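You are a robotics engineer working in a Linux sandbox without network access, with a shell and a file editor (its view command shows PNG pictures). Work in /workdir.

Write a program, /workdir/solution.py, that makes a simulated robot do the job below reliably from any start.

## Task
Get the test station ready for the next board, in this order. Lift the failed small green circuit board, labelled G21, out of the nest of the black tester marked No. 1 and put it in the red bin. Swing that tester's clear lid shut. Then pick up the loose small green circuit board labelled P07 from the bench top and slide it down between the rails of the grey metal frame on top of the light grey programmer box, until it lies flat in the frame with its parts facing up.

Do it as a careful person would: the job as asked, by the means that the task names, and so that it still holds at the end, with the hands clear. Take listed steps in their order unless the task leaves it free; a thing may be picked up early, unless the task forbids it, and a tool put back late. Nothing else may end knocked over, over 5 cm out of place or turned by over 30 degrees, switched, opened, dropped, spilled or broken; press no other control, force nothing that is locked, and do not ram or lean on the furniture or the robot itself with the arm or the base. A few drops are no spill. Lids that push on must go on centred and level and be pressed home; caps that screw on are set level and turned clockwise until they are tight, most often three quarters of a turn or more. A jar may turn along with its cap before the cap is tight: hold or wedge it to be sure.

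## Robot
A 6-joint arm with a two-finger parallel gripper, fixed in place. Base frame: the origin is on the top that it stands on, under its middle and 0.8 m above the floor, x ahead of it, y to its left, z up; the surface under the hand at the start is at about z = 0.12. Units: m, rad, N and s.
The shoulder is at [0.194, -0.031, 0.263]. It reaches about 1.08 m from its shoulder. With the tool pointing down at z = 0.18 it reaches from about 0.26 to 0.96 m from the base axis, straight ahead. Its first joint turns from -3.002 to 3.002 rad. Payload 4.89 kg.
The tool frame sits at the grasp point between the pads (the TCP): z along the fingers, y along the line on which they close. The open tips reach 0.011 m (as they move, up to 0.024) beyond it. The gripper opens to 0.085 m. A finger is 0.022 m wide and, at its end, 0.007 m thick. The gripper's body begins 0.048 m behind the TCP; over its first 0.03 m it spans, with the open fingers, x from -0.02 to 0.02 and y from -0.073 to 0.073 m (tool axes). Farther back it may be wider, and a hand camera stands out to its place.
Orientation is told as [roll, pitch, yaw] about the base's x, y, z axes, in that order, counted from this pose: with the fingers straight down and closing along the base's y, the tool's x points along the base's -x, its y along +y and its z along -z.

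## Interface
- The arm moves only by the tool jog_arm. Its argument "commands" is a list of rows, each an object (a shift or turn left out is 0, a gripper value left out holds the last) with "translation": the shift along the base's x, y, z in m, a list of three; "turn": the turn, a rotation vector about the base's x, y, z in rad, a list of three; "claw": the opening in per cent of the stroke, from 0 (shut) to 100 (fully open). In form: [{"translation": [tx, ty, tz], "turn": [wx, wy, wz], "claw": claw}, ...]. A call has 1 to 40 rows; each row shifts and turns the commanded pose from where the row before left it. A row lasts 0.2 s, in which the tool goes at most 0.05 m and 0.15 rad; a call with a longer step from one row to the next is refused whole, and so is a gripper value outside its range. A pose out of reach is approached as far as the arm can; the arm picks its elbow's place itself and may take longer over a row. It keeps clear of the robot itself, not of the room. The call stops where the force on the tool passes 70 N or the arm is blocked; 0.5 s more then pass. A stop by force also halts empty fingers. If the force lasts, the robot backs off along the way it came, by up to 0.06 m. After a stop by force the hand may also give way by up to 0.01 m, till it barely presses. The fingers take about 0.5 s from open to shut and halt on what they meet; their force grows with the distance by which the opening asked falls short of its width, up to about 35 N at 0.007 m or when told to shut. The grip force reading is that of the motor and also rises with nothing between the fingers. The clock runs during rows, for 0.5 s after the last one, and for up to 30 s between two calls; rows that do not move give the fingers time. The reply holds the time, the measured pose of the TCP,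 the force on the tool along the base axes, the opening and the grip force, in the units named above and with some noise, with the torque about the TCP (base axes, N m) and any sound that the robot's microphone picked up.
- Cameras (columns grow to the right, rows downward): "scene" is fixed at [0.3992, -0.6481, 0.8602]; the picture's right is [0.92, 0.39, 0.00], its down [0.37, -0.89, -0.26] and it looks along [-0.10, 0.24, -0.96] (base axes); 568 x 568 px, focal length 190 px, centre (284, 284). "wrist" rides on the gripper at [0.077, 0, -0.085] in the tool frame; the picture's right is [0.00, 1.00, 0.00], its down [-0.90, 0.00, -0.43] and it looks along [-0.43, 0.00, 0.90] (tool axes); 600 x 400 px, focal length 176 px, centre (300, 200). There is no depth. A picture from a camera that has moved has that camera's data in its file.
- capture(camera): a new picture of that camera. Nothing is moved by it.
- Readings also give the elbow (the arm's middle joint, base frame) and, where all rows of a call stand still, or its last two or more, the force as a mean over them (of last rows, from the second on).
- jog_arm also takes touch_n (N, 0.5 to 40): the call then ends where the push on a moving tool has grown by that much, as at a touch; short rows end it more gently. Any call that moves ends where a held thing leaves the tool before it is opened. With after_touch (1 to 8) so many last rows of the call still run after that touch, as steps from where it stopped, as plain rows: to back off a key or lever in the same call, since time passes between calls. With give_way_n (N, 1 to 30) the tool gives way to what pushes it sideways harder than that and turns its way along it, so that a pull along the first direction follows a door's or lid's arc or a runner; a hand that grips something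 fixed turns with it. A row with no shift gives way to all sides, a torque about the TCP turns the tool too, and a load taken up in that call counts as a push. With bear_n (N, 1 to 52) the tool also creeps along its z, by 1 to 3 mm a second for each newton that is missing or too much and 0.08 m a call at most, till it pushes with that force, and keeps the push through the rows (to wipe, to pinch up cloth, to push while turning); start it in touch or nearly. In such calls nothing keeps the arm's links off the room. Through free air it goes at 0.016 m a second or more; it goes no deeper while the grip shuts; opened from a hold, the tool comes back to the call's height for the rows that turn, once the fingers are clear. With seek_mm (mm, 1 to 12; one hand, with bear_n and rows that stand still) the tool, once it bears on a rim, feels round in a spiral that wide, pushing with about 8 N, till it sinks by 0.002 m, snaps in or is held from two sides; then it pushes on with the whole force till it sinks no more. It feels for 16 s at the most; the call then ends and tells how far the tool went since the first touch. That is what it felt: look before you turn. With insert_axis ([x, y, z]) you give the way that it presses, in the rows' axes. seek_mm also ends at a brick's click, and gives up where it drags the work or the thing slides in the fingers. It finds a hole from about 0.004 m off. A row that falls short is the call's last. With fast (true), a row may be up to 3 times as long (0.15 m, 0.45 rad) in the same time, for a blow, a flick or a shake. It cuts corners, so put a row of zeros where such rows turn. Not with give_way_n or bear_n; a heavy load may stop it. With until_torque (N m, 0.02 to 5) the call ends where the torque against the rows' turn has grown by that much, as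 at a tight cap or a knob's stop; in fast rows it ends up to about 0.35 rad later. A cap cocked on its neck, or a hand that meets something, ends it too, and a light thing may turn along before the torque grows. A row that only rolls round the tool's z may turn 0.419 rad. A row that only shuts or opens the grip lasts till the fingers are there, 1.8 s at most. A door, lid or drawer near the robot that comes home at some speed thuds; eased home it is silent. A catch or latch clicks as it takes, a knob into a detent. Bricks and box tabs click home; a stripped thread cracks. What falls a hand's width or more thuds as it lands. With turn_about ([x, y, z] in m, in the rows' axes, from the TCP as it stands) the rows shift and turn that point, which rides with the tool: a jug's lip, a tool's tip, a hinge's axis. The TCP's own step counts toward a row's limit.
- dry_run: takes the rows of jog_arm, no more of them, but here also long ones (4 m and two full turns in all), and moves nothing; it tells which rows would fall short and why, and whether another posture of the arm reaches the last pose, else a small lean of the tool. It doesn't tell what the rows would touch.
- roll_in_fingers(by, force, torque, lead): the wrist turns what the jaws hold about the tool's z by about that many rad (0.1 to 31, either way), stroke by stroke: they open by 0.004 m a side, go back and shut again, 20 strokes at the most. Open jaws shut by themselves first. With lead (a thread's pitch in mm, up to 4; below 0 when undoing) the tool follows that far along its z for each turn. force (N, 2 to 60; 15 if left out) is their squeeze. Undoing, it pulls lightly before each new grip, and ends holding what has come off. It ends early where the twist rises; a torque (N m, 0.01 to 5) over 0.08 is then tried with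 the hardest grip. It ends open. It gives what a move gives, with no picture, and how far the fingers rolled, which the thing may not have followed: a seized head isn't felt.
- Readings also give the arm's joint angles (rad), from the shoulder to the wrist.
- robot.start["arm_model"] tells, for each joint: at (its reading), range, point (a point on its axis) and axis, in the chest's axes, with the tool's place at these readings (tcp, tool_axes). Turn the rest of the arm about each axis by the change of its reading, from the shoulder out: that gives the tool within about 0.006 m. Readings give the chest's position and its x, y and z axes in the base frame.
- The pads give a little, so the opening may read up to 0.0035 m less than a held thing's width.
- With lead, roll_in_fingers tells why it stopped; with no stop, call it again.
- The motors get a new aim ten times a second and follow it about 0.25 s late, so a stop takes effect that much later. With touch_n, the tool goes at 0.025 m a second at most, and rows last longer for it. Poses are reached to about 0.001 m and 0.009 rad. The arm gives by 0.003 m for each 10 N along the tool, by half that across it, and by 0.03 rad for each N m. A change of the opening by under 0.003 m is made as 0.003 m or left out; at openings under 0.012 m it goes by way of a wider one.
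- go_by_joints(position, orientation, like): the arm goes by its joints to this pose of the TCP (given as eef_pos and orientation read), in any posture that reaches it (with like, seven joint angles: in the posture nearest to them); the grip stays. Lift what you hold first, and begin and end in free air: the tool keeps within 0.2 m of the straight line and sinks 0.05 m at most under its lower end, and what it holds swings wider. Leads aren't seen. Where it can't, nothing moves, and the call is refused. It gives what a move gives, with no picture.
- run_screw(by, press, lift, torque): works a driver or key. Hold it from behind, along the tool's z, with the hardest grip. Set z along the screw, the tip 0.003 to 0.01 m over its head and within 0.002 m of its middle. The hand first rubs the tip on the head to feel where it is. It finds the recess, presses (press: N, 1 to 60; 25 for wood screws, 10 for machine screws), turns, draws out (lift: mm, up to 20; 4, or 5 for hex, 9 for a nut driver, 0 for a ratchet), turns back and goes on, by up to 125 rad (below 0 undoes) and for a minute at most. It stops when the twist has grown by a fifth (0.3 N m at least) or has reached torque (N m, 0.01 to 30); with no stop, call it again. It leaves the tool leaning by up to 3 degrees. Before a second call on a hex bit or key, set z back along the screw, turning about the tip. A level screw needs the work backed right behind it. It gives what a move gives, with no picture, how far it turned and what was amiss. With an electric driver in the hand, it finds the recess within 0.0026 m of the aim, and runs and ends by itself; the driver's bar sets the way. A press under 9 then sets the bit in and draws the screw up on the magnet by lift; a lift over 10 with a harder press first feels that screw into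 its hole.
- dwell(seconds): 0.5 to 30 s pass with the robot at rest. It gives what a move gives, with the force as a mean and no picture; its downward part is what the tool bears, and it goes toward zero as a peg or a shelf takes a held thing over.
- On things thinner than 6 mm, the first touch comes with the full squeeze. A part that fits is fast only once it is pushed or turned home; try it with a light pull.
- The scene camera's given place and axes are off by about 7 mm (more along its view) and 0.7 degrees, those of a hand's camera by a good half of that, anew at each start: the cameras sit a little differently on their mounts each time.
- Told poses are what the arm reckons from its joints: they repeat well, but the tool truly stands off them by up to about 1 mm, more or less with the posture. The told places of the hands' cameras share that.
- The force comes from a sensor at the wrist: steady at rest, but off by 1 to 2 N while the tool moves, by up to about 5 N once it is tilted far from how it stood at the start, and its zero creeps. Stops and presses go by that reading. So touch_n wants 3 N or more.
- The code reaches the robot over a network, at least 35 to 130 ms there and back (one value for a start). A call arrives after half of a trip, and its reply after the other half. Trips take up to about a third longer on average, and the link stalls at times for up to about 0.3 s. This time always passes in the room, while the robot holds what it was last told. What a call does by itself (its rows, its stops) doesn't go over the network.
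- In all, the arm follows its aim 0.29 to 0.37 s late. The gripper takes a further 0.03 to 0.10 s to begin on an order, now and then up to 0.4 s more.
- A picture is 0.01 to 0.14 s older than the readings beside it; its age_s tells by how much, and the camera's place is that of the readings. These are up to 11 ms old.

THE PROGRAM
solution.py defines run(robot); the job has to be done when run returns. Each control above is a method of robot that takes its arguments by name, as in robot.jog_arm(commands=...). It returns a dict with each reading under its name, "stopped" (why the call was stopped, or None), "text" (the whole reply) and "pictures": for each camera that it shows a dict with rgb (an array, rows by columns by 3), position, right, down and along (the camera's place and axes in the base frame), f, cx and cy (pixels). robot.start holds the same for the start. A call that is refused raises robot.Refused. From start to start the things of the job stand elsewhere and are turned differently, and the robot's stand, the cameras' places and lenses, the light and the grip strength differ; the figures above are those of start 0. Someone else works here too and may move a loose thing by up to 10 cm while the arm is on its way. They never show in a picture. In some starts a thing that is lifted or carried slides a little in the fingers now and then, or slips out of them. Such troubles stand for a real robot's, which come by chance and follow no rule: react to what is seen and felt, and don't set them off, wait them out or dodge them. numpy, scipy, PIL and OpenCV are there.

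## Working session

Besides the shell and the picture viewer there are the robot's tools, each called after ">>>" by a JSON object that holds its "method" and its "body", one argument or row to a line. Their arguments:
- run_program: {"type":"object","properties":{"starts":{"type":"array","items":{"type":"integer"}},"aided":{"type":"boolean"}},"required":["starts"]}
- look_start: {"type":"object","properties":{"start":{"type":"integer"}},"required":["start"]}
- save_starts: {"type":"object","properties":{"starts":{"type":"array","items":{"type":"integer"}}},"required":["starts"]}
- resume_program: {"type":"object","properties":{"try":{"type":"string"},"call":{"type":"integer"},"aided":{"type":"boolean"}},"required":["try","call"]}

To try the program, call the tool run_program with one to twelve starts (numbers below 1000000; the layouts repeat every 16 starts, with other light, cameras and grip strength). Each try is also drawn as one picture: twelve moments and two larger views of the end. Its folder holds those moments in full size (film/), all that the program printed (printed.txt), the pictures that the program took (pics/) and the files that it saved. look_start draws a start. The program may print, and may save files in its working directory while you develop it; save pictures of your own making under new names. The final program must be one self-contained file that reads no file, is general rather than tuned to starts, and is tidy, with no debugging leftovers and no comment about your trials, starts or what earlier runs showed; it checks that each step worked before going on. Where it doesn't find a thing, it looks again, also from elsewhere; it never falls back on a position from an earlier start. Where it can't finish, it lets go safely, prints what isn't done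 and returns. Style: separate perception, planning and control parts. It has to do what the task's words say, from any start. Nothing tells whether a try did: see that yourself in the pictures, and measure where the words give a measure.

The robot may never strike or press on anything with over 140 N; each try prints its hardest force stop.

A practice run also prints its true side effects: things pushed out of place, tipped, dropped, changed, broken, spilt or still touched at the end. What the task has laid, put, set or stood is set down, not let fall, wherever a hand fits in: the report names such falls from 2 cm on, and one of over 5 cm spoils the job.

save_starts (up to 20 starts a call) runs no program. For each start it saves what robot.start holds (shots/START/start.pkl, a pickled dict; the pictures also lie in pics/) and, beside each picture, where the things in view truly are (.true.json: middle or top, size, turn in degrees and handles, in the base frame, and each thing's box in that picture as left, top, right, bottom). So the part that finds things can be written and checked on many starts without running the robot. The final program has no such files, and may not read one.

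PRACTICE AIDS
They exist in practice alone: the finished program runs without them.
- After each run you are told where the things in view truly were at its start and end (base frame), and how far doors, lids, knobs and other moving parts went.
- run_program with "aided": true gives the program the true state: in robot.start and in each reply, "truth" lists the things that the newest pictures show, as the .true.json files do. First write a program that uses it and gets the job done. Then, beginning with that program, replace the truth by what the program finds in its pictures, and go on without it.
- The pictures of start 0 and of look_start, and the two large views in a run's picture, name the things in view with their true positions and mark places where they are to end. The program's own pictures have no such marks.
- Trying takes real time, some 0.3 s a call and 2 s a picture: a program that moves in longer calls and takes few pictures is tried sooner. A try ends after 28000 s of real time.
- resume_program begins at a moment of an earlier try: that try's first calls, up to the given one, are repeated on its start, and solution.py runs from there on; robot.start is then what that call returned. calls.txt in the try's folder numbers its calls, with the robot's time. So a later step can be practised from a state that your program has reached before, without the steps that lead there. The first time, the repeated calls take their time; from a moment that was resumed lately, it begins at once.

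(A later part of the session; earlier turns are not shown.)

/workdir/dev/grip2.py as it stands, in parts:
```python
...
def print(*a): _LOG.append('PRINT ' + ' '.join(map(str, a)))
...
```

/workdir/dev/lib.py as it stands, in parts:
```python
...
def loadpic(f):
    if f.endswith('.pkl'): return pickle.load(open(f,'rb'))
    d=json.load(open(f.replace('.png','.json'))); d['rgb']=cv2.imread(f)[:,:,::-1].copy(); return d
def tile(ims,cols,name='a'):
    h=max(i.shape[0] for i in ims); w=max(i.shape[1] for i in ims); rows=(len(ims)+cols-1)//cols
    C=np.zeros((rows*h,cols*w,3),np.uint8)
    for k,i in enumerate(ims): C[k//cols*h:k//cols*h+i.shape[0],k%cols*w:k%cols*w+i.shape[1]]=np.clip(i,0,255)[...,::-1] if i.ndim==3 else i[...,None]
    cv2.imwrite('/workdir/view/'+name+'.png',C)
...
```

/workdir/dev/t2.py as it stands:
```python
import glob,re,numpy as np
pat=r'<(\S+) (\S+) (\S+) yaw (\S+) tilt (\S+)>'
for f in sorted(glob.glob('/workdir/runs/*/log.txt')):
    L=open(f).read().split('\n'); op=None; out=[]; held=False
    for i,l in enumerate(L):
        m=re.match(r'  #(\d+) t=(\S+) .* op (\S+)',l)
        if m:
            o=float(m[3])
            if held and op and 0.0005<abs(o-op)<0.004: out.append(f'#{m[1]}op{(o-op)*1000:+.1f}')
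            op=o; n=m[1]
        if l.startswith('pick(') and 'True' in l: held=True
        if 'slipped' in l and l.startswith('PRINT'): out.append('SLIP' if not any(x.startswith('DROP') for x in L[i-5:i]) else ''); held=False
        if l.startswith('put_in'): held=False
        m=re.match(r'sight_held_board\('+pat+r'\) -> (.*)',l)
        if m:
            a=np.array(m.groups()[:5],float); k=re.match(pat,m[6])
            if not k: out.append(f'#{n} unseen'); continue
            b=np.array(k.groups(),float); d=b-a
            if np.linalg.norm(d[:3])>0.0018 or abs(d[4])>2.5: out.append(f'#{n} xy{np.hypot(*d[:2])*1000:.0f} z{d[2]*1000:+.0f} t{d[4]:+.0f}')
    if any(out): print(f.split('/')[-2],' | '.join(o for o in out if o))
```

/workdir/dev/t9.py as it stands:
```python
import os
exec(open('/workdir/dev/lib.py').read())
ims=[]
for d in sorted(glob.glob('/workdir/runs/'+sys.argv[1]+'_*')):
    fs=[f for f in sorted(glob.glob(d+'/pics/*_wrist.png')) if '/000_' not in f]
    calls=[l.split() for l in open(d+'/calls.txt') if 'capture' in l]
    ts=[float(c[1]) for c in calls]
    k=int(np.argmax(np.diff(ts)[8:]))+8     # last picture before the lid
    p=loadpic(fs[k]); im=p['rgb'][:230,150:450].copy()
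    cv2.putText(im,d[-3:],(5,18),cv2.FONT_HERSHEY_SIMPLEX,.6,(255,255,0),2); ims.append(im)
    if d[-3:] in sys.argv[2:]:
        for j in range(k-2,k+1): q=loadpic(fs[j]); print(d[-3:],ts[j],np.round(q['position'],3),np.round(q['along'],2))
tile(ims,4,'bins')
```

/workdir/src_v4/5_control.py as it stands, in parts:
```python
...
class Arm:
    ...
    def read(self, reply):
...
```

View /workdir/view/bins.png

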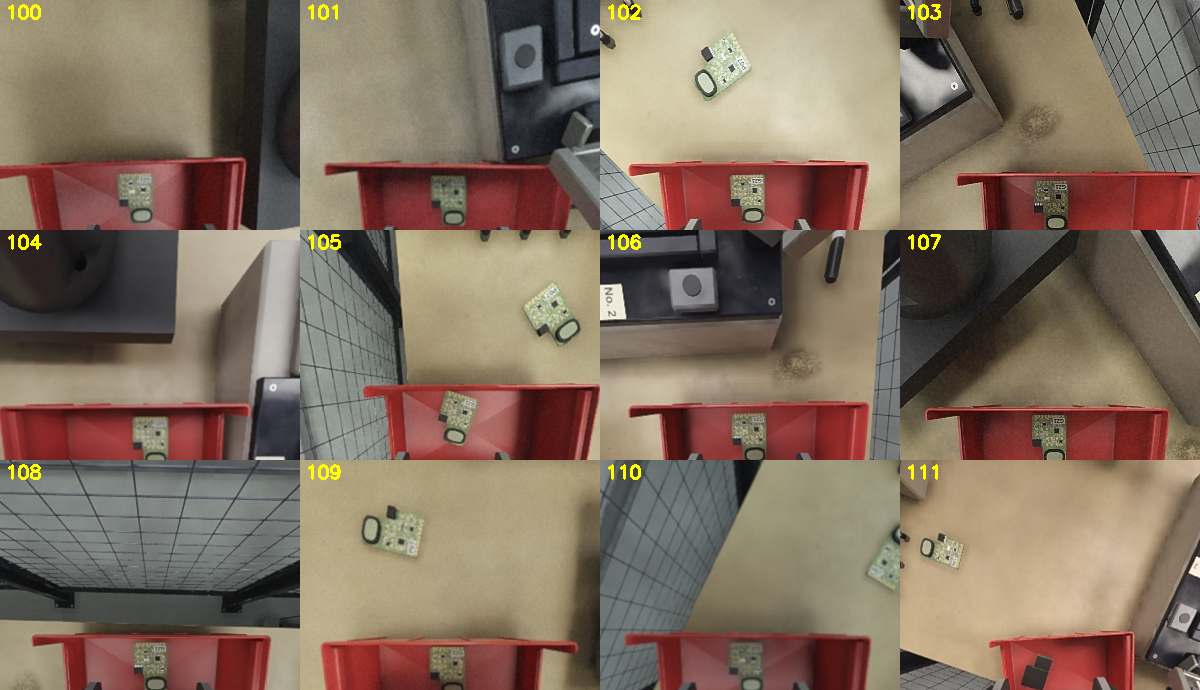

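>>> {"method": "run_program", "body": {
  "starts": [112,113,114,115,116,117,118,119,120,121,122,123]
}}

```text
start 112: the program ran to its end; ended at 163 s after 119 calls; force stops 0; side effects: none; picture: runs/048_start112/film.png
truly, at the start (base frame, m): circuit board middle [0.164, -0.728, 0.147], turned 180.0 degrees; reject bin middle [0.461, 0.007, 0.063], turned 64.0 degrees; far tester lid middle [0.35, -0.727, 0.202], turned to 128.0 degrees (shut 0.0, open 128.0); circuit board middle [0.436, -0.177, 0.005], turned -26.0 degrees; programmer nest top [0.301, -0.462, 0.204], turned -90.0 degrees; programmer power switch middle [0.285, -0.266, 0.103], turned to 90.0 degrees (shut 0.0, open 90.0)
truly, at the end (base frame, m): circuit board middle [0.458, -0.004, 0.009], turned -25.0 degrees; reject bin middle [0.461, 0.007, 0.063], turned 64.0 degrees; far tester lid middle [0.184, -0.727, 0.169], turned to -0.0 degrees (shut 0.0, open 128.0); circuit board middle [0.301, -0.462, 0.209], turned -90.0 degrees; programmer nest top [0.301, -0.462, 0.204], turned -90.0 degrees; far tester probe nest middle [0.175, -0.716, 0.129], slid to -0.0 (shut 0.0, open 0.004); thing middle [0.48, -0.322, 0.028], turned 180.0 degrees; tray clamp pad middle [0.282, -0.901, 0.439], slid to -0.0 (shut 0.0, open 0.02)
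truly, parts that move: far tester lid turns from 0 (shut) to 128 (open) degrees: 128 at the start, -0 to 128 on the way, -0 at the end; programmer power switch turns from 0 (shut) to 90 (open) degrees: 90 at the start, 90 to 90 on the way, 90 at the end; far tester probe nest slides from 0 (shut) to 4 (open) mm: -0 at the start, -0 to 0.4 on the way, -0 at the end; tray clamp pad slides from 0 (shut) to 20 (open) mm: -0 at the start, -0 to -0 on the way, -0 at the end; far tester power switch turns from 0 (shut) to 90 (open) degrees: 90 at the start, 90 to 90 on the way, 90 at the end; near tester lid turns from 0 (shut) to 128 (open) degrees: 128 at the start, 128 to 128 on the way, 128 at the end; near tester probe nest slides from 0 (shut) to 4 (open) mm: -0 at the start, -0 to -0 on the way, -0 at the end; far tester start button slides from 0 (shut) to 4 (open) mm: -0 at the start, -0 to -0 on the way, -0 at the end
G21: the board slipped out of the fingers
The job is done.

start 113: the program ran to its end; ended at 144 s after 96 calls; force stops 0; side effects: none; picture: runs/048_start113/film.png
truly, at the start (base frame, m): circuit board middle [0.064, -0.778, 0.147], turned 180.0 degrees; reject bin middle [0.455, -0.003, 0.063], turned -38.0 degrees; far tester lid middle [0.25, -0.777, 0.202], turned to 128.0 degrees (shut 0.0, open 128.0); circuit board middle [0.305, -0.236, 0.005], turned -87.0 degrees; programmer nest top [0.201, -0.512, 0.204], turned -90.0 degrees
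truly, at the end (base frame, m): circuit board middle [0.442, 0.004, 0.009], turned -127.0 degrees; reject bin middle [0.455, -0.003, 0.063], turned -38.0 degrees; far tester lid middle [0.084, -0.777, 0.169], turned to -0.0 degrees (shut 0.0, open 128.0); circuit board middle [0.201, -0.512, 0.209], turned -90.0 degrees; programmer nest top [0.201, -0.512, 0.204], turned -90.0 degrees; far tester probe nest middle [0.075, -0.766, 0.129], slid to -0.0 (shut 0.0, open 0.004); thing middle [0.38, -0.372, 0.028], turned 180.0 degrees; tray clamp pad middle [0.182, -0.951, 0.439], slid to -0.0 (shut 0.0, open 0.02)
truly, parts that move: far tester lid turns from 0 (shut) to 128 (open) degrees: 128 at the start, -0 to 128 on the way, -0 at the end; far tester probe nest slides from 0 (shut) to 4 (open) mm: -0 at the start, -0 to -0 on the way, -0 at the end; far tester power switch turns from 0 (shut) to 90 (open) degrees: 90 at the start, 90 to 90 on the way, 90 at the end; tray clamp pad slides from 0 (shut) to 20 (open) mm: -0 at the start, -0 to -0 on the way, -0 at the end; near tester lid turns from 0 (shut) to 128 (open) degrees: 128 at the start, 128 to 128 on the way, 128 at the end; far tester start button slides from 0 (shut) to 4 (open) mm: -0 at the start, -0 to -0 on the way, -0 at the end; far tester reset button slides from 0 (shut) to 4 (open) mm: -0 at the start, -0 to -0 on the way, -0 at the end; air shut-off lever turns from 0 (shut) to 90 (open) degrees: 0 at the start, 0 to 0 on the way, 0 at the end
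The job is done.

start 114: the program ran to its end; ended at 143 s after 104 calls; force stops 0; side effects: none; picture: runs/048_start114/film.png
truly, at the start (base frame, m): circuit board middle [0.164, -0.728, 0.147], turned 180.0 degrees; reject bin middle [0.309, 0.074, 0.063], turned 14.0 degrees; far tester lid middle [0.35, -0.727, 0.202], turned to 128.0 degrees (shut 0.0, open 128.0); circuit board middle [0.42, -0.197, 0.005], turned -87.0 degrees; programmer nest top [0.301, -0.462, 0.204], turned -90.0 degrees
truly, at the end (base frame, m): circuit board middle [0.29, 0.075, 0.009], turned -82.0 degrees; reject bin middle [0.309, 0.074, 0.063], turned 14.0 degrees; far tester lid middle [0.183, -0.727, 0.169], turned to -0.0 degrees (shut 0.0, open 128.0); circuit board middle [0.301, -0.462, 0.209], turned -89.0 degrees; programmer nest top [0.301, -0.462, 0.204], turned -90.0 degrees; far tester probe nest middle [0.175, -0.716, 0.129], slid to -0.0 (shut 0.0, open 0.004); thing middle [0.48, -0.323, 0.028], turned 180.0 degrees; tray clamp pad middle [0.282, -0.901, 0.439], slid to -0.0 (shut 0.0, open 0.02)
truly, parts that move: far tester lid turns from 0 (shut) to 128 (open) degrees: 128 at the start, -0 to 128 on the way, -0 at the end; far tester probe nest slides from 0 (shut) to 4 (open) mm: -0 at the start, -0 to -0 on the way, -0 at the end; tray clamp pad slides from 0 (shut) to 20 (open) mm: -0 at the start, -0 to -0 on the way, -0 at the end; far tester power switch turns from 0 (shut) to 90 (open) degrees: 90 at the start, 90 to 90 on the way, 90 at the end; programmer power switch turns from 0 (shut) to 90 (open) degrees: 90 at the start, 90 to 90 on the way, 90 at the end; near tester power switch turns from 0 (shut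) to 90 (open) degrees: 90 at the start, 90 to 90 on the way, 90 at the end; near tester probe nest slides from 0 (shut) to 4 (open) mm: -0 at the start, -0 to -0 on the way, -0 at the end; near tester lid turns from 0 (shut) to 128 (open) degrees: 128 at the start, 128 to 128 on the way, 128 at the end
G21: the board slipped out of the fingers
G21: it fell into its place and was not set down
P07: board P07 is not where it was seen
The job is done.

start 115: the program ran to its end; ended at 207 s after 145 calls; force stops 0; side effects: none; picture: runs/048_start115/film.png
truly, at the start (base frame, m): circuit board middle [0.164, -0.778, 0.147], turned 180.0 degrees; reject bin middle [0.362, 0.022, 0.063], turned 132.0 degrees; far tester lid middle [0.35, -0.777, 0.202], turned to 128.0 degrees (shut 0.0, open 128.0); circuit board middle [0.405, -0.171, 0.005], turned 120.0 degrees; programmer nest top [0.301, -0.512, 0.204], turned -90.0 degrees; far tester start button middle [-0.038, -0.822, 0.131], slid to -0.0 (shut 0.0, open 0.004); far tester reset button middle [-0.038, -0.868, 0.131], slid to -0.0 (shut 0.0, open 0.004); far tester power switch middle [0.026, -0.813, 0.136], turned to 90.0 degrees (shut 0.0, open 90.0); turner head middle [-0.225, -0.616, 0.154], turned to 0.0 degrees (shut 0.0, open 180.0); turner jaw middle [-0.242, -0.567, 0.155], slid to -0.0 (shut 0.0, open 0.009); tray clamp pad middle [0.282, -0.951, 0.439], slid to -0.0 (shut 0.0, open 0.02); far tester probe nest middle [0.175, -0.766, 0.129], slid to -0.0 (shut 0.0, open 0.004)
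truly, at the end (base frame, m): circuit board middle [0.351, 0.034, 0.009], turned -136.0 degrees; reject bin middle [0.362, 0.022, 0.063], turned 132.0 degrees; far tester lid middle [0.183, -0.777, 0.169], turned to -0.0 degrees (shut 0.0, open 128.0); circuit board middle [0.3, -0.512, 0.209], turned -90.0 degrees; programmer nest top [0.301, -0.512, 0.204], turned -90.0 degrees; far tester probe nest middle [0.175, -0.766, 0.129], slid to -0.0 (shut 0.0, open 0.004); thing middle [0.425, -0.373, 0.028], turned 180.0 degrees; thing middle [0.48, -0.373, 0.028], turned 180.0 degrees; tray clamp pad middle [0.282, -0.951, 0.439], slid to -0.0 (shut 0.0, open 0.02)
truly, parts that move: far tester lid turns from 0 (shut) to 128 (open) degrees: 128 at the start, -0 to 128 on the way, -0 at the end; far tester start button slides from 0 (shut) to 4 (open) mm: -0 at the start, -0 to -0 on the way, -0 at the end; far tester reset button slides from 0 (shut) to 4 (open) mm: -0 at the start, -0 to -0 on the way, -0 at the end; far tester power switch turns from 0 (shut) to 90 (open) degrees: 90 at the start, 90 to 90 on the way, 90 at the end; turner head turns from 0 (shut) to 180 (open) degrees: 0 at the start, 0 to 0 on the way, 0 at the end; turner jaw slides from 0 (shut) to 9 (open) mm: -0 at the start, -0 to -0 on the way, -0 at the end; tray clamp pad slides from 0 (shut) to 20 (open) mm: -0 at the start, -0 to -0 on the way, -0 at the end; far tester probe nest slides from 0 (shut) to 4 (open) mm: -0 at the start, -0 to -0 on the way, -0 at the end
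P07: the board slipped out of the fingers
P07: the board slipped out of the fingers
The job is done.

start 116: the program ran to its end; ended at 154 s after 97 calls; force stops 0; side effects: none; picture: runs/048_start116/film.png
truly, at the start (base frame, m): circuit board middle [0.114, -0.728, 0.147], turned 180.0 degrees; reject bin middle [0.308, 0.097, 0.063], turned 86.0 degrees; far tester lid middle [0.3, -0.727, 0.202], turned to 128.0 degrees (shut 0.0, open 128.0); circuit board middle [0.37, -0.241, 0.005], turned 180.0 degrees; programmer nest top [0.251, -0.462, 0.204], turned -90.0 degrees; thing middle [0.485, -0.322, 0.028], turned 180.0 degrees; thing middle [0.43, -0.322, 0.028], turned 180.0 degrees; programmer power switch middle [0.235, -0.266, 0.103], turned to 90.0 degrees (shut 0.0, open 90.0)
truly, at the end (base frame, m): reject bin middle [0.308, 0.097, 0.063], turned 86.0 degrees; far tester lid middle [0.134, -0.727, 0.169], turned to -0.0 degrees (shut 0.0, open 128.0); circuit board middle [0.251, -0.463, 0.209], turned -91.0 degrees; programmer nest top [0.251, -0.462, 0.204], turned -90.0 degrees; far tester probe nest middle [0.125, -0.716, 0.129], slid to -0.0 (shut 0.0, open 0.004); thing middle [0.43, -0.322, 0.028], turned 180.0 degrees; tray clamp pad middle [0.232, -0.901, 0.439], slid to -0.0 (shut 0.0, open 0.02)
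truly, parts that move: far tester lid turns from 0 (shut) to 128 (open) degrees: 128 at the start, -0 to 128 on the way, -0 at the end; programmer power switch turns from 0 (shut) to 90 (open) degrees: 90 at the start, 90 to 90 on the way, 90 at the end; tray clamp pad slides from 0 (shut) to 20 (open) mm: -0 at the start, -0 to -0 on the way, -0 at the end; far tester probe nest slides from 0 (shut) to 4 (open) mm: -0 at the start, -0 to 0.5 on the way, -0 at the end; far tester power switch turns from 0 (shut) to 90 (open) degrees: 90 at the start, 90 to 90 on the way, 90 at the end; near tester lid turns from 0 (shut) to 128 (open) degrees: 128 at the start, 128 to 128 on the way, 128 at the end; near tester probe nest slides from 0 (shut) to 4 (open) mm: -0 at the start, -0 to -0 on the way, -0 at the end; near tester power switch turns from 0 (shut) to 90 (open) degrees: 90 at the start, 90 to 90 on the way, 90 at the end
The job is done.

start 117: the program ran to its end; ended at 153 s after 99 calls; force stops 0; side effects: none; picture: runs/048_start117/film.png
truly, at the start (base frame, m): circuit board middle [0.114, -0.728, 0.147], turned 180.0 degrees; reject bin middle [0.505, 0.144, 0.063], turned -11.0 degrees; far tester lid middle [0.3, -0.727, 0.202], turned to 128.0 degrees (shut 0.0, open 128.0); circuit board middle [0.378, -0.146, 0.005], turned 153.0 degrees; programmer nest top [0.251, -0.462, 0.204], turned -90.0 degrees; programmer power switch middle [0.235, -0.266, 0.103], turned to 90.0 degrees (shut 0.0, open 90.0); programmer write button middle [0.145, -0.271, 0.103], slid to -0.0 (shut 0.0, open 0.004)
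truly, at the end (base frame, m): circuit board middle [0.493, 0.144, 0.009], turned -100.0 degrees; reject bin middle [0.505, 0.144, 0.063], turned -11.0 degrees; far tester lid middle [0.134, -0.727, 0.169], turned to -0.0 degrees (shut 0.0, open 128.0); circuit board middle [0.251, -0.463, 0.209], turned -90.0 degrees; programmer nest top [0.251, -0.462, 0.204], turned -90.0 degrees; programmer power switch middle [0.235, -0.266, 0.103], turned to 90.0 degrees (shut 0.0, open 90.0); far tester probe nest middle [0.125, -0.716, 0.129], slid to -0.0 (shut 0.0, open 0.004); thing middle [0.375, -0.322, 0.028], turned 180.0 degrees; thing middle [0.43, -0.322, 0.028], turned 180.0 degrees
truly, parts that move: far tester lid turns from 0 (shut) to 128 (open) degrees: 128 at the start, -0 to 128 on the way, -0 at the end; programmer power switch turns from 0 (shut) to 90 (open) degrees: 90 at the start, 90 to 90 on the way, 90 at the end; programmer write button slides from 0 (shut) to 4 (open) mm: -0 at the start, -0 to -0 on the way, -0 at the end; far tester probe nest slides from 0 (shut) to 4 (open) mm: -0 at the start, -0 to 0.5 on the way, -0 at the end; far tester power switch turns from 0 (shut) to 90 (open) degrees: 90 at the start, 90 to 90 on the way, 90 at the end; near tester lid turns from 0 (shut) to 128 (open) degrees: 128 at the start, 128 to 128 on the way, 128 at the end; near tester probe nest slides from 0 (shut) to 4 (open) mm: -0 at the start, -0 to -0 on the way, -0 at the end; far tester start button slides from 0 (shut) to 4 (open) mm: -0 at the start, -0 to -0 on the way, -0 at the end
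The job is done.

start 118: the program ran to its end; ended at 132 s after 97 calls; force stops 0; side effects: none; picture: runs/048_start118/film.png
truly, at the start (base frame, m): circuit board middle [0.114, -0.778, 0.147], turned 180.0 degrees; reject bin middle [0.484, -0.047, 0.063], turned 51.0 degrees; far tester lid middle [0.3, -0.777, 0.202], turned to 128.0 degrees (shut 0.0, open 128.0); circuit board middle [0.387, -0.236, 0.005], turned -96.0 degrees; programmer nest top [0.251, -0.512, 0.204], turned -90.0 degrees
truly, at the end (base frame, m): circuit board middle [0.484, -0.062, 0.009], turned -12.0 degrees; reject bin middle [0.484, -0.047, 0.063], turned 51.0 degrees; far tester lid middle [0.134, -0.777, 0.169], turned to -0.0 degrees (shut 0.0, open 128.0); circuit board middle [0.251, -0.512, 0.209], turned -90.0 degrees; programmer nest top [0.251, -0.512, 0.204], turned -90.0 degrees; far tester probe nest middle [0.125, -0.766, 0.129], slid to -0.0 (shut 0.0, open 0.004); thing middle [0.43, -0.372, 0.028], turned 180.0 degrees; tray clamp pad middle [0.232, -0.951, 0.439], slid to -0.0 (shut 0.0, open 0.02)
truly, parts that move: far tester lid turns from 0 (shut) to 128 (open) degrees: 128 at the start, -0 to 128 on the way, -0 at the end; programmer power switch turns from 0 (shut) to 90 (open) degrees: 90 at the start, 90 to 90 on the way, 90 at the end; far tester probe nest slides from 0 (shut) to 4 (open) mm: -0 at the start, -0 to -0 on the way, -0 at the end; turner jaw switch turns from 0 (shut) to 90 (open) degrees: 0 at the start, 0 to 0 on the way, 0 at the end; far tester power switch turns from 0 (shut) to 90 (open) degrees: 90 at the start, 90 to 90 on the way, 90 at the end; tray clamp pad slides from 0 (shut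) to 20 (open) mm: -0 at the start, -0 to -0 on the way, -0 at the end; near tester lid turns from 0 (shut) to 128 (open) degrees: 128 at the start, 128 to 128 on the way, 128 at the end; far tester start button slides from 0 (shut) to 4 (open) mm: -0 at the start, -0 to -0 on the way, -0 at the end
G21: the board slipped out of the fingers
G21: it fell into its place and was not set down
The job is done.

start 119: the program ran to its end; ended at 155 s after 96 calls; force stops 0; side effects: none; picture: runs/048_start119/film.png
truly, at the start (base frame, m): circuit board middle [0.114, -0.728, 0.147], turned 180.0 degrees; reject bin middle [0.455, 0.033, 0.063], turned -118.0 degrees; far tester lid middle [0.3, -0.727, 0.202], turned to 128.0 degrees (shut 0.0, open 128.0); circuit board middle [0.388, -0.19, 0.005], turned -157.0 degrees; programmer nest top [0.251, -0.462, 0.204], turned -90.0 degrees
truly, at the end (base frame, m): circuit board middle [0.464, 0.047, 0.009], turned 153.0 degrees; reject bin middle [0.455, 0.033, 0.063], turned -118.0 degrees; far tester lid middle [0.134, -0.727, 0.169], turned to -0.0 degrees (shut 0.0, open 128.0); circuit board middle [0.251, -0.461, 0.209], turned -89.0 degrees; programmer nest top [0.251, -0.462, 0.204], turned -90.0 degrees; far tester probe nest middle [0.125, -0.716, 0.129], slid to -0.0 (shut 0.0, open 0.004); thing middle [0.43, -0.322, 0.028], turned 180.0 degrees; tray clamp pad middle [0.232, -0.901, 0.439], slid to -0.0 (shut 0.0, open 0.02)
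truly, parts that move: far tester lid turns from 0 (shut) to 128 (open) degrees: 128 at the start, -0 to 128 on the way, -0 at the end; tray clamp pad slides from 0 (shut) to 20 (open) mm: -0 at the start, -0 to -0 on the way, -0 at the end; far tester probe nest slides from 0 (shut) to 4 (open) mm: -0 at the start, -0 to -0 on the way, -0 at the end; programmer power switch turns from 0 (shut) to 90 (open) degrees: 90 at the start, 90 to 90 on the way, 90 at the end; programmer write button slides from 0 (shut) to 4 (open) mm: -0 at the start, -0 to -0 on the way, -0 at the end; far tester power switch turns from 0 (shut) to 90 (open) degrees: 90 at the start, 90 to 90 on the way, 90 at the end; near tester lid turns from 0 (shut) to 128 (open) degrees: 128 at the start, 128 to 128 on the way, 128 at the end; near tester probe nest slides from 0 (shut) to 4 (open) mm: -0 at the start, -0 to -0 on the way, -0 at the end
The job is done.

start 120: the program ran to its end; ended at 175 s after 123 calls; force stops 0; side effects: none; picture: runs/048_start120/film.png
truly, at the start (base frame, m): circuit board middle [0.114, -0.728, 0.147], turned 180.0 degrees; reject bin middle [0.296, 0.084, 0.063], turned -179.0 degrees; far tester lid middle [0.3, -0.727, 0.202], turned to 128.0 degrees (shut 0.0, open 128.0); circuit board middle [0.366, -0.185, 0.005], turned 46.0 degrees; programmer nest top [0.251, -0.462, 0.204], turned -90.0 degrees; far tester start button middle [-0.088, -0.772, 0.131], slid to -0.0 (shut 0.0, open 0.004); far tester reset button middle [-0.088, -0.818, 0.131], slid to -0.0 (shut 0.0, open 0.004); far tester power switch middle [-0.024, -0.763, 0.136], turned to 90.0 degrees (shut 0.0, open 90.0); turner head middle [-0.275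, -0.566, 0.154], turned to 0.0 degrees (shut 0.0, open 180.0); turner jaw middle [-0.292, -0.517, 0.155], slid to -0.0 (shut 0.0, open 0.009); far tester probe nest middle [0.125, -0.716, 0.129], slid to -0.0 (shut 0.0, open 0.004); tray clamp pad middle [0.232, -0.901, 0.439], slid to -0.0 (shut 0.0, open 0.02); circuit board middle [0.163, -1.048, 0.442], turned 180.0 degrees
truly, at the end (base frame, m): circuit board middle [0.283, 0.096, 0.009], turned -90.0 degrees; reject bin middle [0.296, 0.084, 0.063], turned -179.0 degrees; far tester lid middle [0.133, -0.727, 0.169], turned to -0.0 degrees (shut 0.0, open 128.0); circuit board middle [0.251, -0.462, 0.209], turned -89.0 degrees; programmer nest top [0.251, -0.462, 0.204], turned -90.0 degrees; far tester probe nest middle [0.125, -0.716, 0.129], slid to -0.0 (shut 0.0, open 0.004); thing middle [0.43, -0.323, 0.028], turned 180.0 degrees; tray clamp pad middle [0.232, -0.901, 0.439], slid to -0.0 (shut 0.0, open 0.02)
truly, parts that move: far tester lid turns from 0 (shut) to 128 (open) degrees: 128 at the start, -0 to 128 on the way, -0 at the end; far tester start button slides from 0 (shut) to 4 (open) mm: -0 at the start, -0 to -0 on the way, -0 at the end; far tester reset button slides from 0 (shut) to 4 (open) mm: -0 at the start, -0 to -0 on the way, -0 at the end; far tester power switch turns from 0 (shut) to 90 (open) degrees: 90 at the start, 90 to 90 on the way, 90 at the end; turner head turns from 0 (shut) to 180 (open) degrees: 0 at the start, 0 to 0 on the way, 0 at the end; turner jaw slides from 0 (shut) to 9 (open) mm: -0 at the start, -0 to -0 on the way, -0 at the end; far tester probe nest slides from 0 (shut) to 4 (open) mm: -0 at the start, -0 to -0 on the way, -0 at the end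; tray clamp pad slides from 0 (shut) to 20 (open) mm: -0 at the start, -0 to -0 on the way, -0 at the end
P07: the board slipped out of the fingers
The job is done.

start 121: the program ran to its end; ended at 219 s after 157 calls; force stops 0; side effects: none; picture: runs/048_start121/film.png
truly, at the start (base frame, m): circuit board middle [0.164, -0.728, 0.147], turned 180.0 degrees; reject bin middle [0.56, -0.029, 0.063], turned 89.0 degrees; far tester lid middle [0.35, -0.727, 0.202], turned to 128.0 degrees (shut 0.0, open 128.0); circuit board middle [0.432, -0.198, 0.005], turned 35.0 degrees; programmer nest top [0.301, -0.462, 0.204], turned -90.0 degrees
truly, at the end (base frame, m): circuit board middle [0.562, -0.018, 0.009], turned 179.0 degrees; reject bin middle [0.56, -0.029, 0.063], turned 89.0 degrees; far tester lid middle [0.184, -0.727, 0.169], turned to -0.0 degrees (shut 0.0, open 128.0); circuit board middle [0.301, -0.462, 0.209], turned -90.0 degrees; programmer nest top [0.301, -0.462, 0.204], turned -90.0 degrees; far tester probe nest middle [0.175, -0.716, 0.129], slid to -0.0 (shut 0.0, open 0.004); thing middle [0.48, -0.322, 0.028], turned 180.0 degrees; tray clamp pad middle [0.282, -0.901, 0.439], slid to -0.0 (shut 0.0, open 0.02); thing middle [0.535, -0.322, 0.028], turned 180.0 degrees
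truly, parts that move: far tester lid turns from 0 (shut) to 128 (open) degrees: 128 at the start, -0 to 128 on the way, -0 at the end; far tester probe nest slides from 0 (shut) to 4 (open) mm: -0 at the start, -0 to -0 on the way, -0 at the end; tray clamp pad slides from 0 (shut) to 20 (open) mm: -0 at the start, -0 to -0 on the way, -0 at the end; far tester power switch turns from 0 (shut) to 90 (open) degrees: 90 at the start, 90 to 90 on the way, 90 at the end; programmer power switch turns from 0 (shut) to 90 (open) degrees: 90 at the start, 90 to 90 on the way, 90 at the end; near tester lid turns from 0 (shut) to 128 (open) degrees: 128 at the start, 128 to 128 on the way, 128 at the end; far tester start button slides from 0 (shut) to 4 (open) mm: -0 at the start, -0 to -0 on the way, -0 at the end; far tester reset button slides from 0 (shut) to 4 (open) mm: -0 at the start, -0 to -0 on the way, -0 at the end
G21: the board slipped out of the fingers
G21: the fingers did not get hold of board G21
G21: the arm was stopped (stopped in row 1: the held thing left the tool; the commanded pose is now the measured one)
G21: the fingers did not get hold of board G21
The job is done.

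start 122: the program ran to its end; ended at 158 s after 107 calls; force stops 0; side effects: none; picture: runs/048_start122/film.png
truly, at the start (base frame, m): circuit board middle [0.164, -0.728, 0.147], turned 180.0 degrees; reject bin middle [0.451, 0.055, 0.063], turned -92.0 degrees; far tester lid middle [0.35, -0.727, 0.202], turned to 128.0 degrees (shut 0.0, open 128.0); circuit board middle [0.44, -0.155, 0.005], turned 3.0 degrees; programmer nest top [0.301, -0.462, 0.204], turned -90.0 degrees
truly, at the end (base frame, m): circuit board middle [0.453, 0.074, 0.009], turned -179.0 degrees; reject bin middle [0.451, 0.055, 0.063], turned -92.0 degrees; far tester lid middle [0.184, -0.727, 0.169], turned to -0.0 degrees (shut 0.0, open 128.0); circuit board middle [0.302, -0.462, 0.209], turned -90.0 degrees; programmer nest top [0.301, -0.462, 0.204], turned -90.0 degrees; far tester probe nest middle [0.175, -0.716, 0.129], slid to -0.0 (shut 0.0, open 0.004); tray clamp pad middle [0.282, -0.901, 0.439], slid to -0.0 (shut 0.0, open 0.02)
truly, parts that move: far tester lid turns from 0 (shut) to 128 (open) degrees: 128 at the start, -0 to 128 on the way, -0 at the end; far tester probe nest slides from 0 (shut) to 4 (open) mm: -0 at the start, -0 to -0 on the way, -0 at the end; tray clamp pad slides from 0 (shut) to 20 (open) mm: -0 at the start, -0 to -0 on the way, -0 at the end; far tester power switch turns from 0 (shut) to 90 (open) degrees: 90 at the start, 90 to 90 on the way, 90 at the end; programmer power switch turns from 0 (shut) to 90 (open) degrees: 90 at the start, 90 to 90 on the way, 90 at the end; near tester lid turns from 0 (shut) to 128 (open) degrees: 128 at the start, 128 to 128 on the way, 128 at the end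; near tester probe nest slides from 0 (shut) to 4 (open) mm: -0 at the start, -0 to -0 on the way, -0 at the end; near tester power switch turns from 0 (shut) to 90 (open) degrees: 90 at the start, 90 to 90 on the way, 90 at the end
P07: board P07 is not where it was seen
The job is done.

start 123: the program ran to its end; ended at 176 s after 115 calls; force stops 0; side effects: none; picture: runs/048_start123/film.png
truly, at the start (base frame, m): circuit board middle [0.114, -0.778, 0.147], turned 180.0 degrees; reject bin middle [0.324, -0.049, 0.063], turned -39.0 degrees; far tester lid middle [0.3, -0.777, 0.202], turned to 128.0 degrees (shut 0.0, open 128.0); circuit board middle [0.37, -0.253, 0.005], turned 180.0 degrees; programmer nest top [0.251, -0.512, 0.204], turned -90.0 degrees; tray clamp pad middle [0.232, -0.951, 0.439], slid to -0.0 (shut 0.0, open 0.02)
truly, at the end (base frame, m): circuit board middle [0.31, -0.041, 0.009], turned -130.0 degrees; reject bin middle [0.324, -0.049, 0.063], turned -39.0 degrees; far tester lid middle [0.133, -0.777, 0.169], turned to -0.0 degrees (shut 0.0, open 128.0); circuit board middle [0.251, -0.512, 0.209], turned -89.0 degrees; programmer nest top [0.251, -0.512, 0.204], turned -90.0 degrees; far tester probe nest middle [0.125, -0.766, 0.129], slid to -0.0 (shut 0.0, open 0.004); thing middle [0.375, -0.373, 0.028], turned 180.0 degrees; thing middle [0.43, -0.373, 0.028], turned 180.0 degrees; tray clamp pad middle [0.232, -0.951, 0.439], slid to -0.0 (shut 0.0, open 0.02)
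truly, parts that move: far tester lid turns from 0 (shut) to 128 (open) degrees: 128 at the start, -0 to 128 on the way, -0 at the end; tray clamp pad slides from 0 (shut) to 20 (open) mm: -0 at the start, -0 to -0 on the way, -0 at the end; far tester probe nest slides from 0 (shut) to 4 (open) mm: -0 at the start, -0 to -0 on the way, -0 at the end; turner jaw switch turns from 0 (shut) to 90 (open) degrees: 0 at the start, 0 to 0 on the way, 0 at the end; far tester power switch turns from 0 (shut) to 90 (open) degrees: 90 at the start, 90 to 90 on the way, 90 at the end; near tester lid turns from 0 (shut) to 128 (open) degrees: 128 at the start, 128 to 128 on the way, 128 at the end; programmer power switch turns from 0 (shut) to 90 (open) degrees: 90 at the start, 90 to 90 on the way, 90 at the end; near tester probe nest slides from 0 (shut) to 4 (open) mm: -0 at the start, -0 to -0 on the way, -0 at the end
G21: the board slipped out of the fingers
The job is done.
```

```bash
cd /workdir; python dev/t9.py 048 114 118; ls -d runs/*start62; grep -n -B8 -A3 "RAISED the board slipped" runs/*start62/log.txt | cut -c1-230 | head -30; for s in 114 118; do echo == $s; sed -n 38,58p runs/048_start$s/calls.txt | tr '\n' ';'; done; for s in 76 81; do echo; echo == $s; grep -B4 "put_in_bin RAISED" runs/045_start$s/log.txt | cut -c1-200; done
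```

```text
114 46.4 [ 0.169 -0.634  0.261] [-0.01 -0.43 -0.9 ]
114 54.9 [ 0.169 -0.634  0.263] [-0.   -0.43 -0.9 ]
114 68.3 [0.233 0.056 0.349] [ 0.16  0.04 -0.99]
118 52.2 [ 0.119 -0.685  0.261] [-0.   -0.43 -0.9 ]
118 62.7 [ 0.435 -0.107  0.289] [ 0.11  0.12 -0.99]
118 68.8 [ 0.436 -0.108  0.278] [ 0.1   0.13 -0.99]
runs/029_start62
runs/030_start62
runs/031_start62
runs/032_start62
runs/035_start62
runs/037_start62
runs/039_start62
runs/040_start62
runs/042_start62
runs/029_start62/log.txt-42-feel(<0.1146 -0.7074 0.1581 yaw -90.4 tilt 168.0>) -> 0.0006
runs/029_start62/log.txt-43-  #36 t=49.1 n=1 [0.1152, -0.7074, 0.1606] [0, -12, -90] F[-0.7, -0.5, -0.1] op 0.0673 
runs/029_start62/log.txt-44-  #37 t=50.8 n=1 [0.1152, -0.7074, 0.161] [0, -12, -90] F[-0.9, -0.4, 0.3] op 0.0561 
runs/029_start62/log.txt-45-  #38 t=52.5 n=5 [0.1145, -0.7076, 0.1864] [0, -12, -90] F[-1.1, 0.3, -0.3] op 0.0561 
runs/029_start62/log.txt-46-  #39 pic 
runs/029_start62/log.txt-47-sight_held_board(<0.1138 -0.7277 0.1674 yaw 179.6 tilt 0.0>) -> <0.1144 -0.7274 0.1677 yaw 179.2 tilt 0.9>
runs/029_start62/log.txt-48-pick(G21) -> True
runs/029_start62/log.txt-49-  #41 t=54.5 n=5 [0.1251, -0.6175, 0.1798] [0, -12, -90] F[-0.7, -0.3, 0.6] op 0.0493 stopped in row 5: the held thing left the tool; the commanded pose is now the measured one
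runs/029_start62/log.txt:50:put_in_bin RAISED the board slipped out of the fingers
runs/029_start62/log.txt-51-PRINT G21: the board slipped out of the fingers
runs/029_start62/log.txt-52-  #42 t=55.4 n=1 [0.125, -0.6175, 0.1841] [0, -12, -90] F[-0.5, 0.0, 0.7] op 0.0493 
runs/029_start62/log.txt-53-  #43 t=56.5 n=1 [0.125, -0.6175, 0.1841] [0, -12, -90] F[-0.7, 0.2, 0.8] op 0.0611 
--
runs/029_start62/log.txt-91-sight_board(F<0.1268 -0.6378 0.1359 yaw 174.5 tilt 8.6>) -> F<0.1272 -0.6372 0.1359 yaw 174.8 tilt 7.9>
runs/029_start62/log.txt-92-read_label(<0.1272 -0.6372 0.1359 yaw 174.8 tilt 7.9>, [G21, P07]) -> None
runs/029_start62/log.txt-93-  #77 t=66.4 n=1 [0.126, -0.6337, 0.1769] [3, -13, -96] F[-0.7, 0.3, 0.3] op 0.0673 
runs/029_start62/log.txt-94-  #78 t=68.8 n=9 [0.1265, -0.6348, 0.1509] [3, -13, -96] F[-0.8, -0.6, 2.7] op 0.0673 
runs/029_start62/log.txt-95-feel(<0.1264 -0.6344 0.1509 yaw -94.8 tilt 166.4>) -> 0.0005
runs/029_start62/log.txt-96-  #79 t=69.7 n=1 [0.1263, -0.6345, 0.1525] [3, -13, -95] F[-0.6, 0.0, 0.1] op 0.0673 
runs/029_start62/log.txt-97-  #80 t=71.4 n=1 [0.126, -0.6343, 0.1538] [3, -13, -95] F[-0.8, 0.3, 1.7] op 0.0561 
runs/029_start62/log.txt-98-  #81 t=73.3 n=5 [0.1263, -0.6346, 0.1777] [3, -13, -95] F[-1.0, 0.1, 0.0] op 0.0493 stopped in row 5: the held thing left the tool; the commanded pose is now the measured one
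runs/029_start62/log.txt:99:pick RAISED the board slipped out of the fingers
runs/029_start62/log.txt-100-PRINT G21: the board slipped out of the fingers
runs/029_start62/log.txt-101-  #82 t=74.2 n=1 [0.1264, -0.6343, 0.1816] [3, -13, -95] F[-1.1, -0.2, 0.2] op 0.0496 
runs/029_start62/log.txt-102-  #83 t=75.3 n=1 [0.1264, -0.6344, 0.1815] [3, -13, -95] F[-1.2, -0.1, 0.0] op 0.0617 
--
runs/029_start62/log.txt-149-  #123 t=88.8 n=1 [0.1327, -0.5965, 0.148] [1, -14, -98] F[-0.9, 0.1, 0.4] op 0.0676 
runs/029_start62/log.txt-150-  #124 t=90.5 n=1 [0.1327, -0.5965, 0.149] [1, -14, -98] F[-1.1, 0.0, 2.3] op 0.0561 
runs/029_start62/log.txt-151-  #125 t=92.2 n=5 [0.1326, -0.596, 0.1729] [1, -14, -98] F[-0.9, 0.1, -0.5] op 0.0561 
runs/029_start62/log.txt-152-  #126 pic 
== 114
38 54.9 s jog_arm;39 54.9 s capture;40 55.4 s dry_run;41 57.1 s jog_arm;42 57.2 s dry_run;43 60.1 s jog_arm;44 60.3 s dry_run;45 64.8 s jog_arm;46 65.8 s jog_arm;47 66.9 s jog_arm;48 68.2 s jog_arm;49 68.3 s capture;50 69.8 s jog_arm;51 69.9 s dry_run;52 76.8 s jog_arm;53 80.8 s jog_arm;54 82.0 s jog_arm;55 88.9 s jog_arm;56 89.8 s jog_arm;57 90.8 s jog_arm;58 91.7 s jog_arm;== 118
38 52.0 s jog_arm;39 52.2 s capture;40 52.6 s dry_run;41 54.2 s jog_arm;42 54.3 s dry_run;43 57.1 s jog_arm;44 57.4 s dry_run;45 62.6 s jog_arm;46 62.7 s capture;47 64.4 s jog_arm;48 65.5 s jog_arm;49 66.4 s jog_arm;50 67.4 s jog_arm;51 68.7 s jog_arm;52 68.8 s capture;53 70.0 s jog_arm;54 70.0 s dry_run;55 76.3 s jog_arm;56 80.2 s jog_arm;57 81.2 s jog_arm;58 88.1 s jog_arm;
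== 76
find_bin(207, <0.4707 -0.0299 0.0000 yaw -178.7 tilt 0.0>) -> <0.4707 -0.0299 0.0000 yaw -178.7 tilt 0.0>
  #47 t=66.3 n=3 [0.4993, -0.0296, 0.1339] [0, 16, -179] F[1.7, 0.5, 1.6] op 0.056 
  #48 t=70.2 n=17 [0.4997, -0.0297, 0.0528] [0, 16, -179] F[1.0, 0.3, 1.6] op 0.0493 stopped in row 14: the held thing left the tool; the commanded pose is now the measured one
feel RAISED the board slipped out of the fingers
put_in_bin RAISED the board slipped out of the fingers

== 81
  #50 pic 
sight_held_board(<0.4425 0.0063 0.1744 yaw -129.3 tilt 17.7>) -> <0.4425 0.0062 0.1742 yaw -129.2 tilt 17.6>
find_bin(201, <0.4554 -0.0037 0.0000 yaw -37.6 tilt 0.0>) -> <0.4554 -0.0037 0.0000 yaw -37.6 tilt 0.0>
  #51 t=68.6 n=3 [0.433, 0.0138, 0.1396] [0, 16, -37] F[-0.1, 0.0, 0.2] op 0.049 stopped in row 3: the held thing left the tool; the commanded pose is now the measured oneheard: thud
put_in_bin RAISED the board slipped out of the fingers
```

View /workdir/view/bins.png

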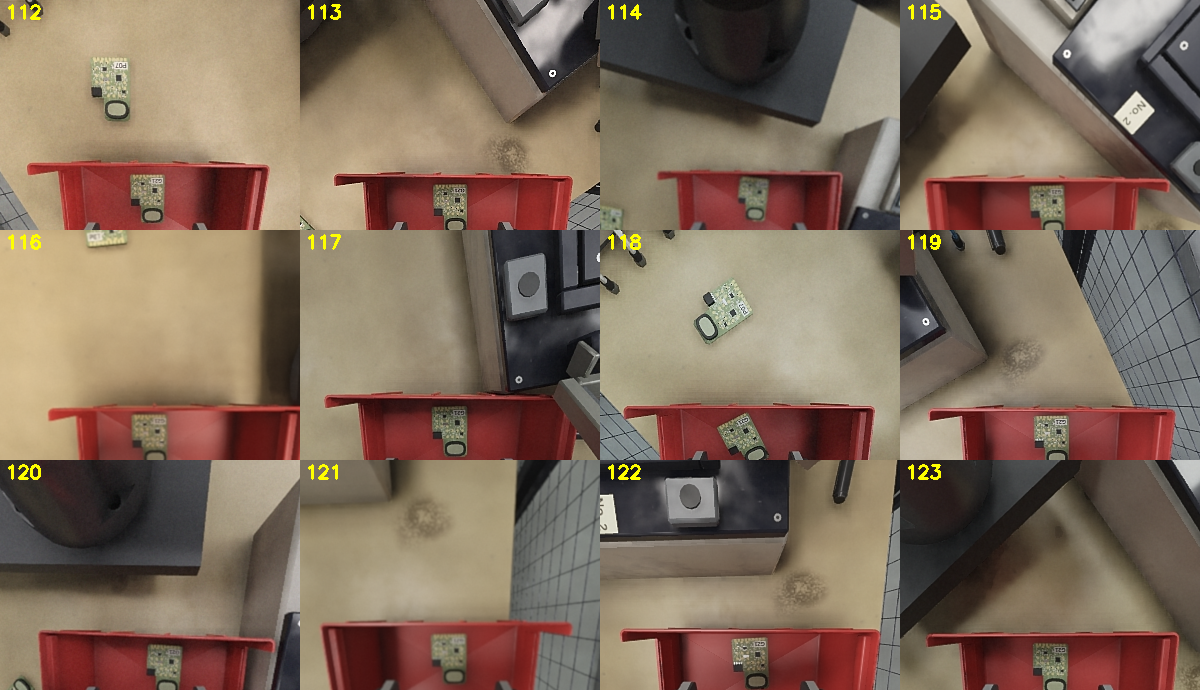

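```bash
cd /workdir && grep -n -A22 "#126 pic" runs/029_start62/log.txt | cut -c1-210; cat dev/t4.py | head -30; python dev/t2.py 2>&1 | tail -30 | cut -c1-200
```

```text
152:  #126 pic 
153-sight_held_board(<0.1281 -0.6350 0.1594 yaw 172.2 tilt 8.3>) -> <0.1280 -0.6346 0.1594 yaw 172.2 tilt 8.9>
154-pick(G21) -> True
155-  #128 t=93.8 n=3 [0.1248, -0.6188, 0.1701] [1, -14, -98] F[-1.3, 0.4, 0.3] op 0.0561 
156-  #130 t=95.5 n=11 [0.1533, -0.5545, 0.2606] [2, -14, -98] F[-0.7, -0.3, 0.3] op 0.0493 stopped in row 6: the held thing left the tool; the commanded pose is now the measured one
157-put_in_bin RAISED the board slipped out of the fingers
158-PRINT G21: the board slipped out of the fingers
159-  #131 t=96.4 n=1 [0.1531, -0.5543, 0.2647] [2, -14, -98] F[-1.1, -0.1, 0.1] op 0.0493 
160-  #132 t=97.5 n=1 [0.1531, -0.5543, 0.2647] [2, -14, -98] F[-1.2, -0.2, -0.1] op 0.0611 
161-  #133 t=98.8 n=3 [0.1532, -0.555, 0.3156] [2, -14, -98] F[-1.0, 0.0, 0.1] op 0.0611 
162-  #134 pic 
163-sight_board(F<0.1488 -0.5932 0.1286 yaw 171.8 tilt 9.9>) -> None
164-sight_board(F<0.1139 -0.6640 0.1320 yaw 162.0 tilt 0.0>) -> F<0.1164 -0.6640 0.1358 yaw 167.5 tilt 5.4>
165-read_label(<0.1164 -0.6640 0.1358 yaw 167.5 tilt 5.4>, [G21, P07]) -> None
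166-find_board(G21) -> F<0.1164 -0.6640 0.1358 yaw 167.5 tilt 5.4>
167-  #135 dry n=27 would fall short: row 27 (row 27: joint 6 at its end (1 is at the shoulder); short by 0.002 m and 0.087 rad; a
168-  #136 dry n=27 would fall short: row 27 (row 27: joint 6 at its end (1 is at the shoulder); short by 0.002 m and 0.087 rad; a
169-  #137 dry n=29 would fall short: row 26, 27, 28, 29 (row 26: joint 6 at its end (1 is at the shoulder); short by 0.005 m and 
170-  #138 dry n=29 would fall short: row 26, 27, 28, 29 (row 26: joint 6 at its end (1 is at the shoulder); short by 0.005 m and 
171-  #139 dry n=27 would fall short: row 27 (row 27: joint 6 at its end (1 is at the shoulder); short by 0.002 m and 0.087 rad; a
172-  #140 dry n=27 would fall short: row 27 (row 27: joint 6 at its end (1 is at the shoulder); short by 0.002 m and 0.087 rad; a
173-  #141 dry n=29 would fall short: row 26, 27, 28, 29 (row 26: joint 6 at its end (1 is at the shoulder); short by 0.005 m and 
174-  #142 dry n=29 would fall short: row 26, 27, 28, 29 (row 26: joint 6 at its end (1 is at the shoulder); short by 0.005 m and 
import glob,re,sys
for f in sorted(glob.glob('/workdir/runs/*/log.txt')):
    r=f.split('/')[-2]
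    if r[:3] in ('039','042','025','024','028') or (len(sys.argv)>1 and r[:3]<sys.argv[1]): continue
    L=open(f).read().split('\n'); out=[]; last=None
    if any(l.startswith('DROP') for l in L): continue
    for i,l in enumerate(L):
        m=re.match(r'  #(\d+) t=(\S+) n=\d+ \[(\S+), (\S+), (\S+)\]',l)
        if m: last=m
        if l.startswith('PRINT') and 'slipped' in l: out.append(f'{l[6]}#{last[1]}({float(last[3]):.2f},{float(last[4]):.2f},z{float(last[5]):.2f})')
    if out: print(r,' '.join(out))
027_start33 SLIP | SLIP
027_start37 SLIP | #306 unseen | SLIP | SLIP | SLIP
029_start62 SLIP | SLIP | SLIP | #190 xy2 z-2 t+1 | #195op-0.6 | SLIP | SLIP | SLIP
029_start64 #45 xy1 z-2 t+3
029_start67 SLIP | SLIP | #129 xy0 z-1 t+3
029_start68 #45 xy1 z-2 t+3
029_start70 #45 xy1 z-1 t+3
029_start71 #45 xy1 z-2 t+5
039_start30 #68 xy0 z-3 t+4 | #157 xy0 z-6 t+4 | #219 xy0 z-2 t+4 | #243 xy0 z-2 t+4 | #301 xy2 z-0 t+0 | SLIP | #545 xy0 z-1 t+3 | #732 xy1 z-2 t+0
039_start37 SLIP | #122 xy0 z-1 t+4 | #165 xy0 z-2 t+0 | #170 xy0 z-3 t+4 | #437 xy0 z-3 t+2 | #510 xy0 z-2 t+4 | #623 xy0 z-1 t+4 | #759 xy0 z-2 t+4 | #826 xy0 z-2 t+0
039_start62 #102op+0.6 | #103op-0.6 | #161op+0.6 | #162op-0.6 | #339op-0.6 | #340op+0.6 | #342op-0.6 | #345op+0.6 | #383op+0.6 | #387op-0.6 | #392op+0.6 | #458op+0.6 | #512op+0.6 | #517op-0.6 | #524op
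039_start67 #84op+0.6 | #85op-0.6 | #98op+0.6 | #273 xy0 z-2 t+2 | #361op+0.6 | #362op-0.6 | #487op+0.6 | #629 xy2 z-2 t+0 | #649 xy0 z-2 t+5 | #654 xy0 z-2 t+3 | #800op+0.6 | #803op-0.6 | #811op+0.6
040_start62 SLIP | #106 xy0 z-4 t+6
040_start72 SLIP | #87 unseen | SLIP | SLIP | SLIP | SLIP | SLIP
040_start73 #38 xy1 z+0 t+3
042_start37 #166 xy0 z-1 t+3 | #238 xy1 z-1 t+3 | #521 xy0 z-2 t+3 | #575 xy1 z-1 t+4 | #679 xy1 z-6 t+6
045_start75 #38 xy0 z+0 t+4
045_start76 #45 xy1 z-2 t+4 | SLIP | #89 xy0 z-2 t+3
045_start78 SLIP | SLIP | #182 xy0 z-1 t+3
045_start79 SLIP | #141 xy0 z-3 t+5
045_start80 #45op-0.5 | #45 xy1 z-2 t+4 | SLIP | #109 xy0 z-2 t+3
045_start81 #42 xy0 z+1 t+4 | SLIP | #93 xy0 z-4 t+7
045_start83 #41op-0.5
045_start85 SLIP
046_start79 #98 xy0 z-3 t+4
046_start88 SLIP | SLIP | #115op+0.7
046_start89 SLIP | #61 xy1 z-4 t+8 | SLIP
046_start90 #38 xy0 z+0 t+3 | #81 xy1 z-1 t+3 | SLIP
046_start91 #38 xy1 z-0 t+4
046_start92 #38 xy1 z+1 t+4 | SLIP | SLIP | SLIP | #151 xy0 z-2 t+4
```

```bash
cd /workdir && python - <<'E'
exec(open('/workdir/dev/lib.py').read())
d='/workdir/runs/048_start121'
fs=[f for f in sorted(glob.glob(d+'/pics/*_wrist.png')) if '/000_' not in f]
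ts=[float(l.split()[1]) for l in open(d+'/calls.txt') if 'capture' in l]
ims=[]
for f,t in zip(fs,ts):
    if 53<t<135:
        p=loadpic(f); im=p['rgb'][90:290,180:420].copy(); cv2.putText(im,'%.0f'%t,(5,18),cv2.FONT_HERSHEY_SIMPLEX,.6,(255,255,0),2); ims.append(im)
print(len(ims)); tile(ims[:20],5,'s121')
E
```

```text
13
```

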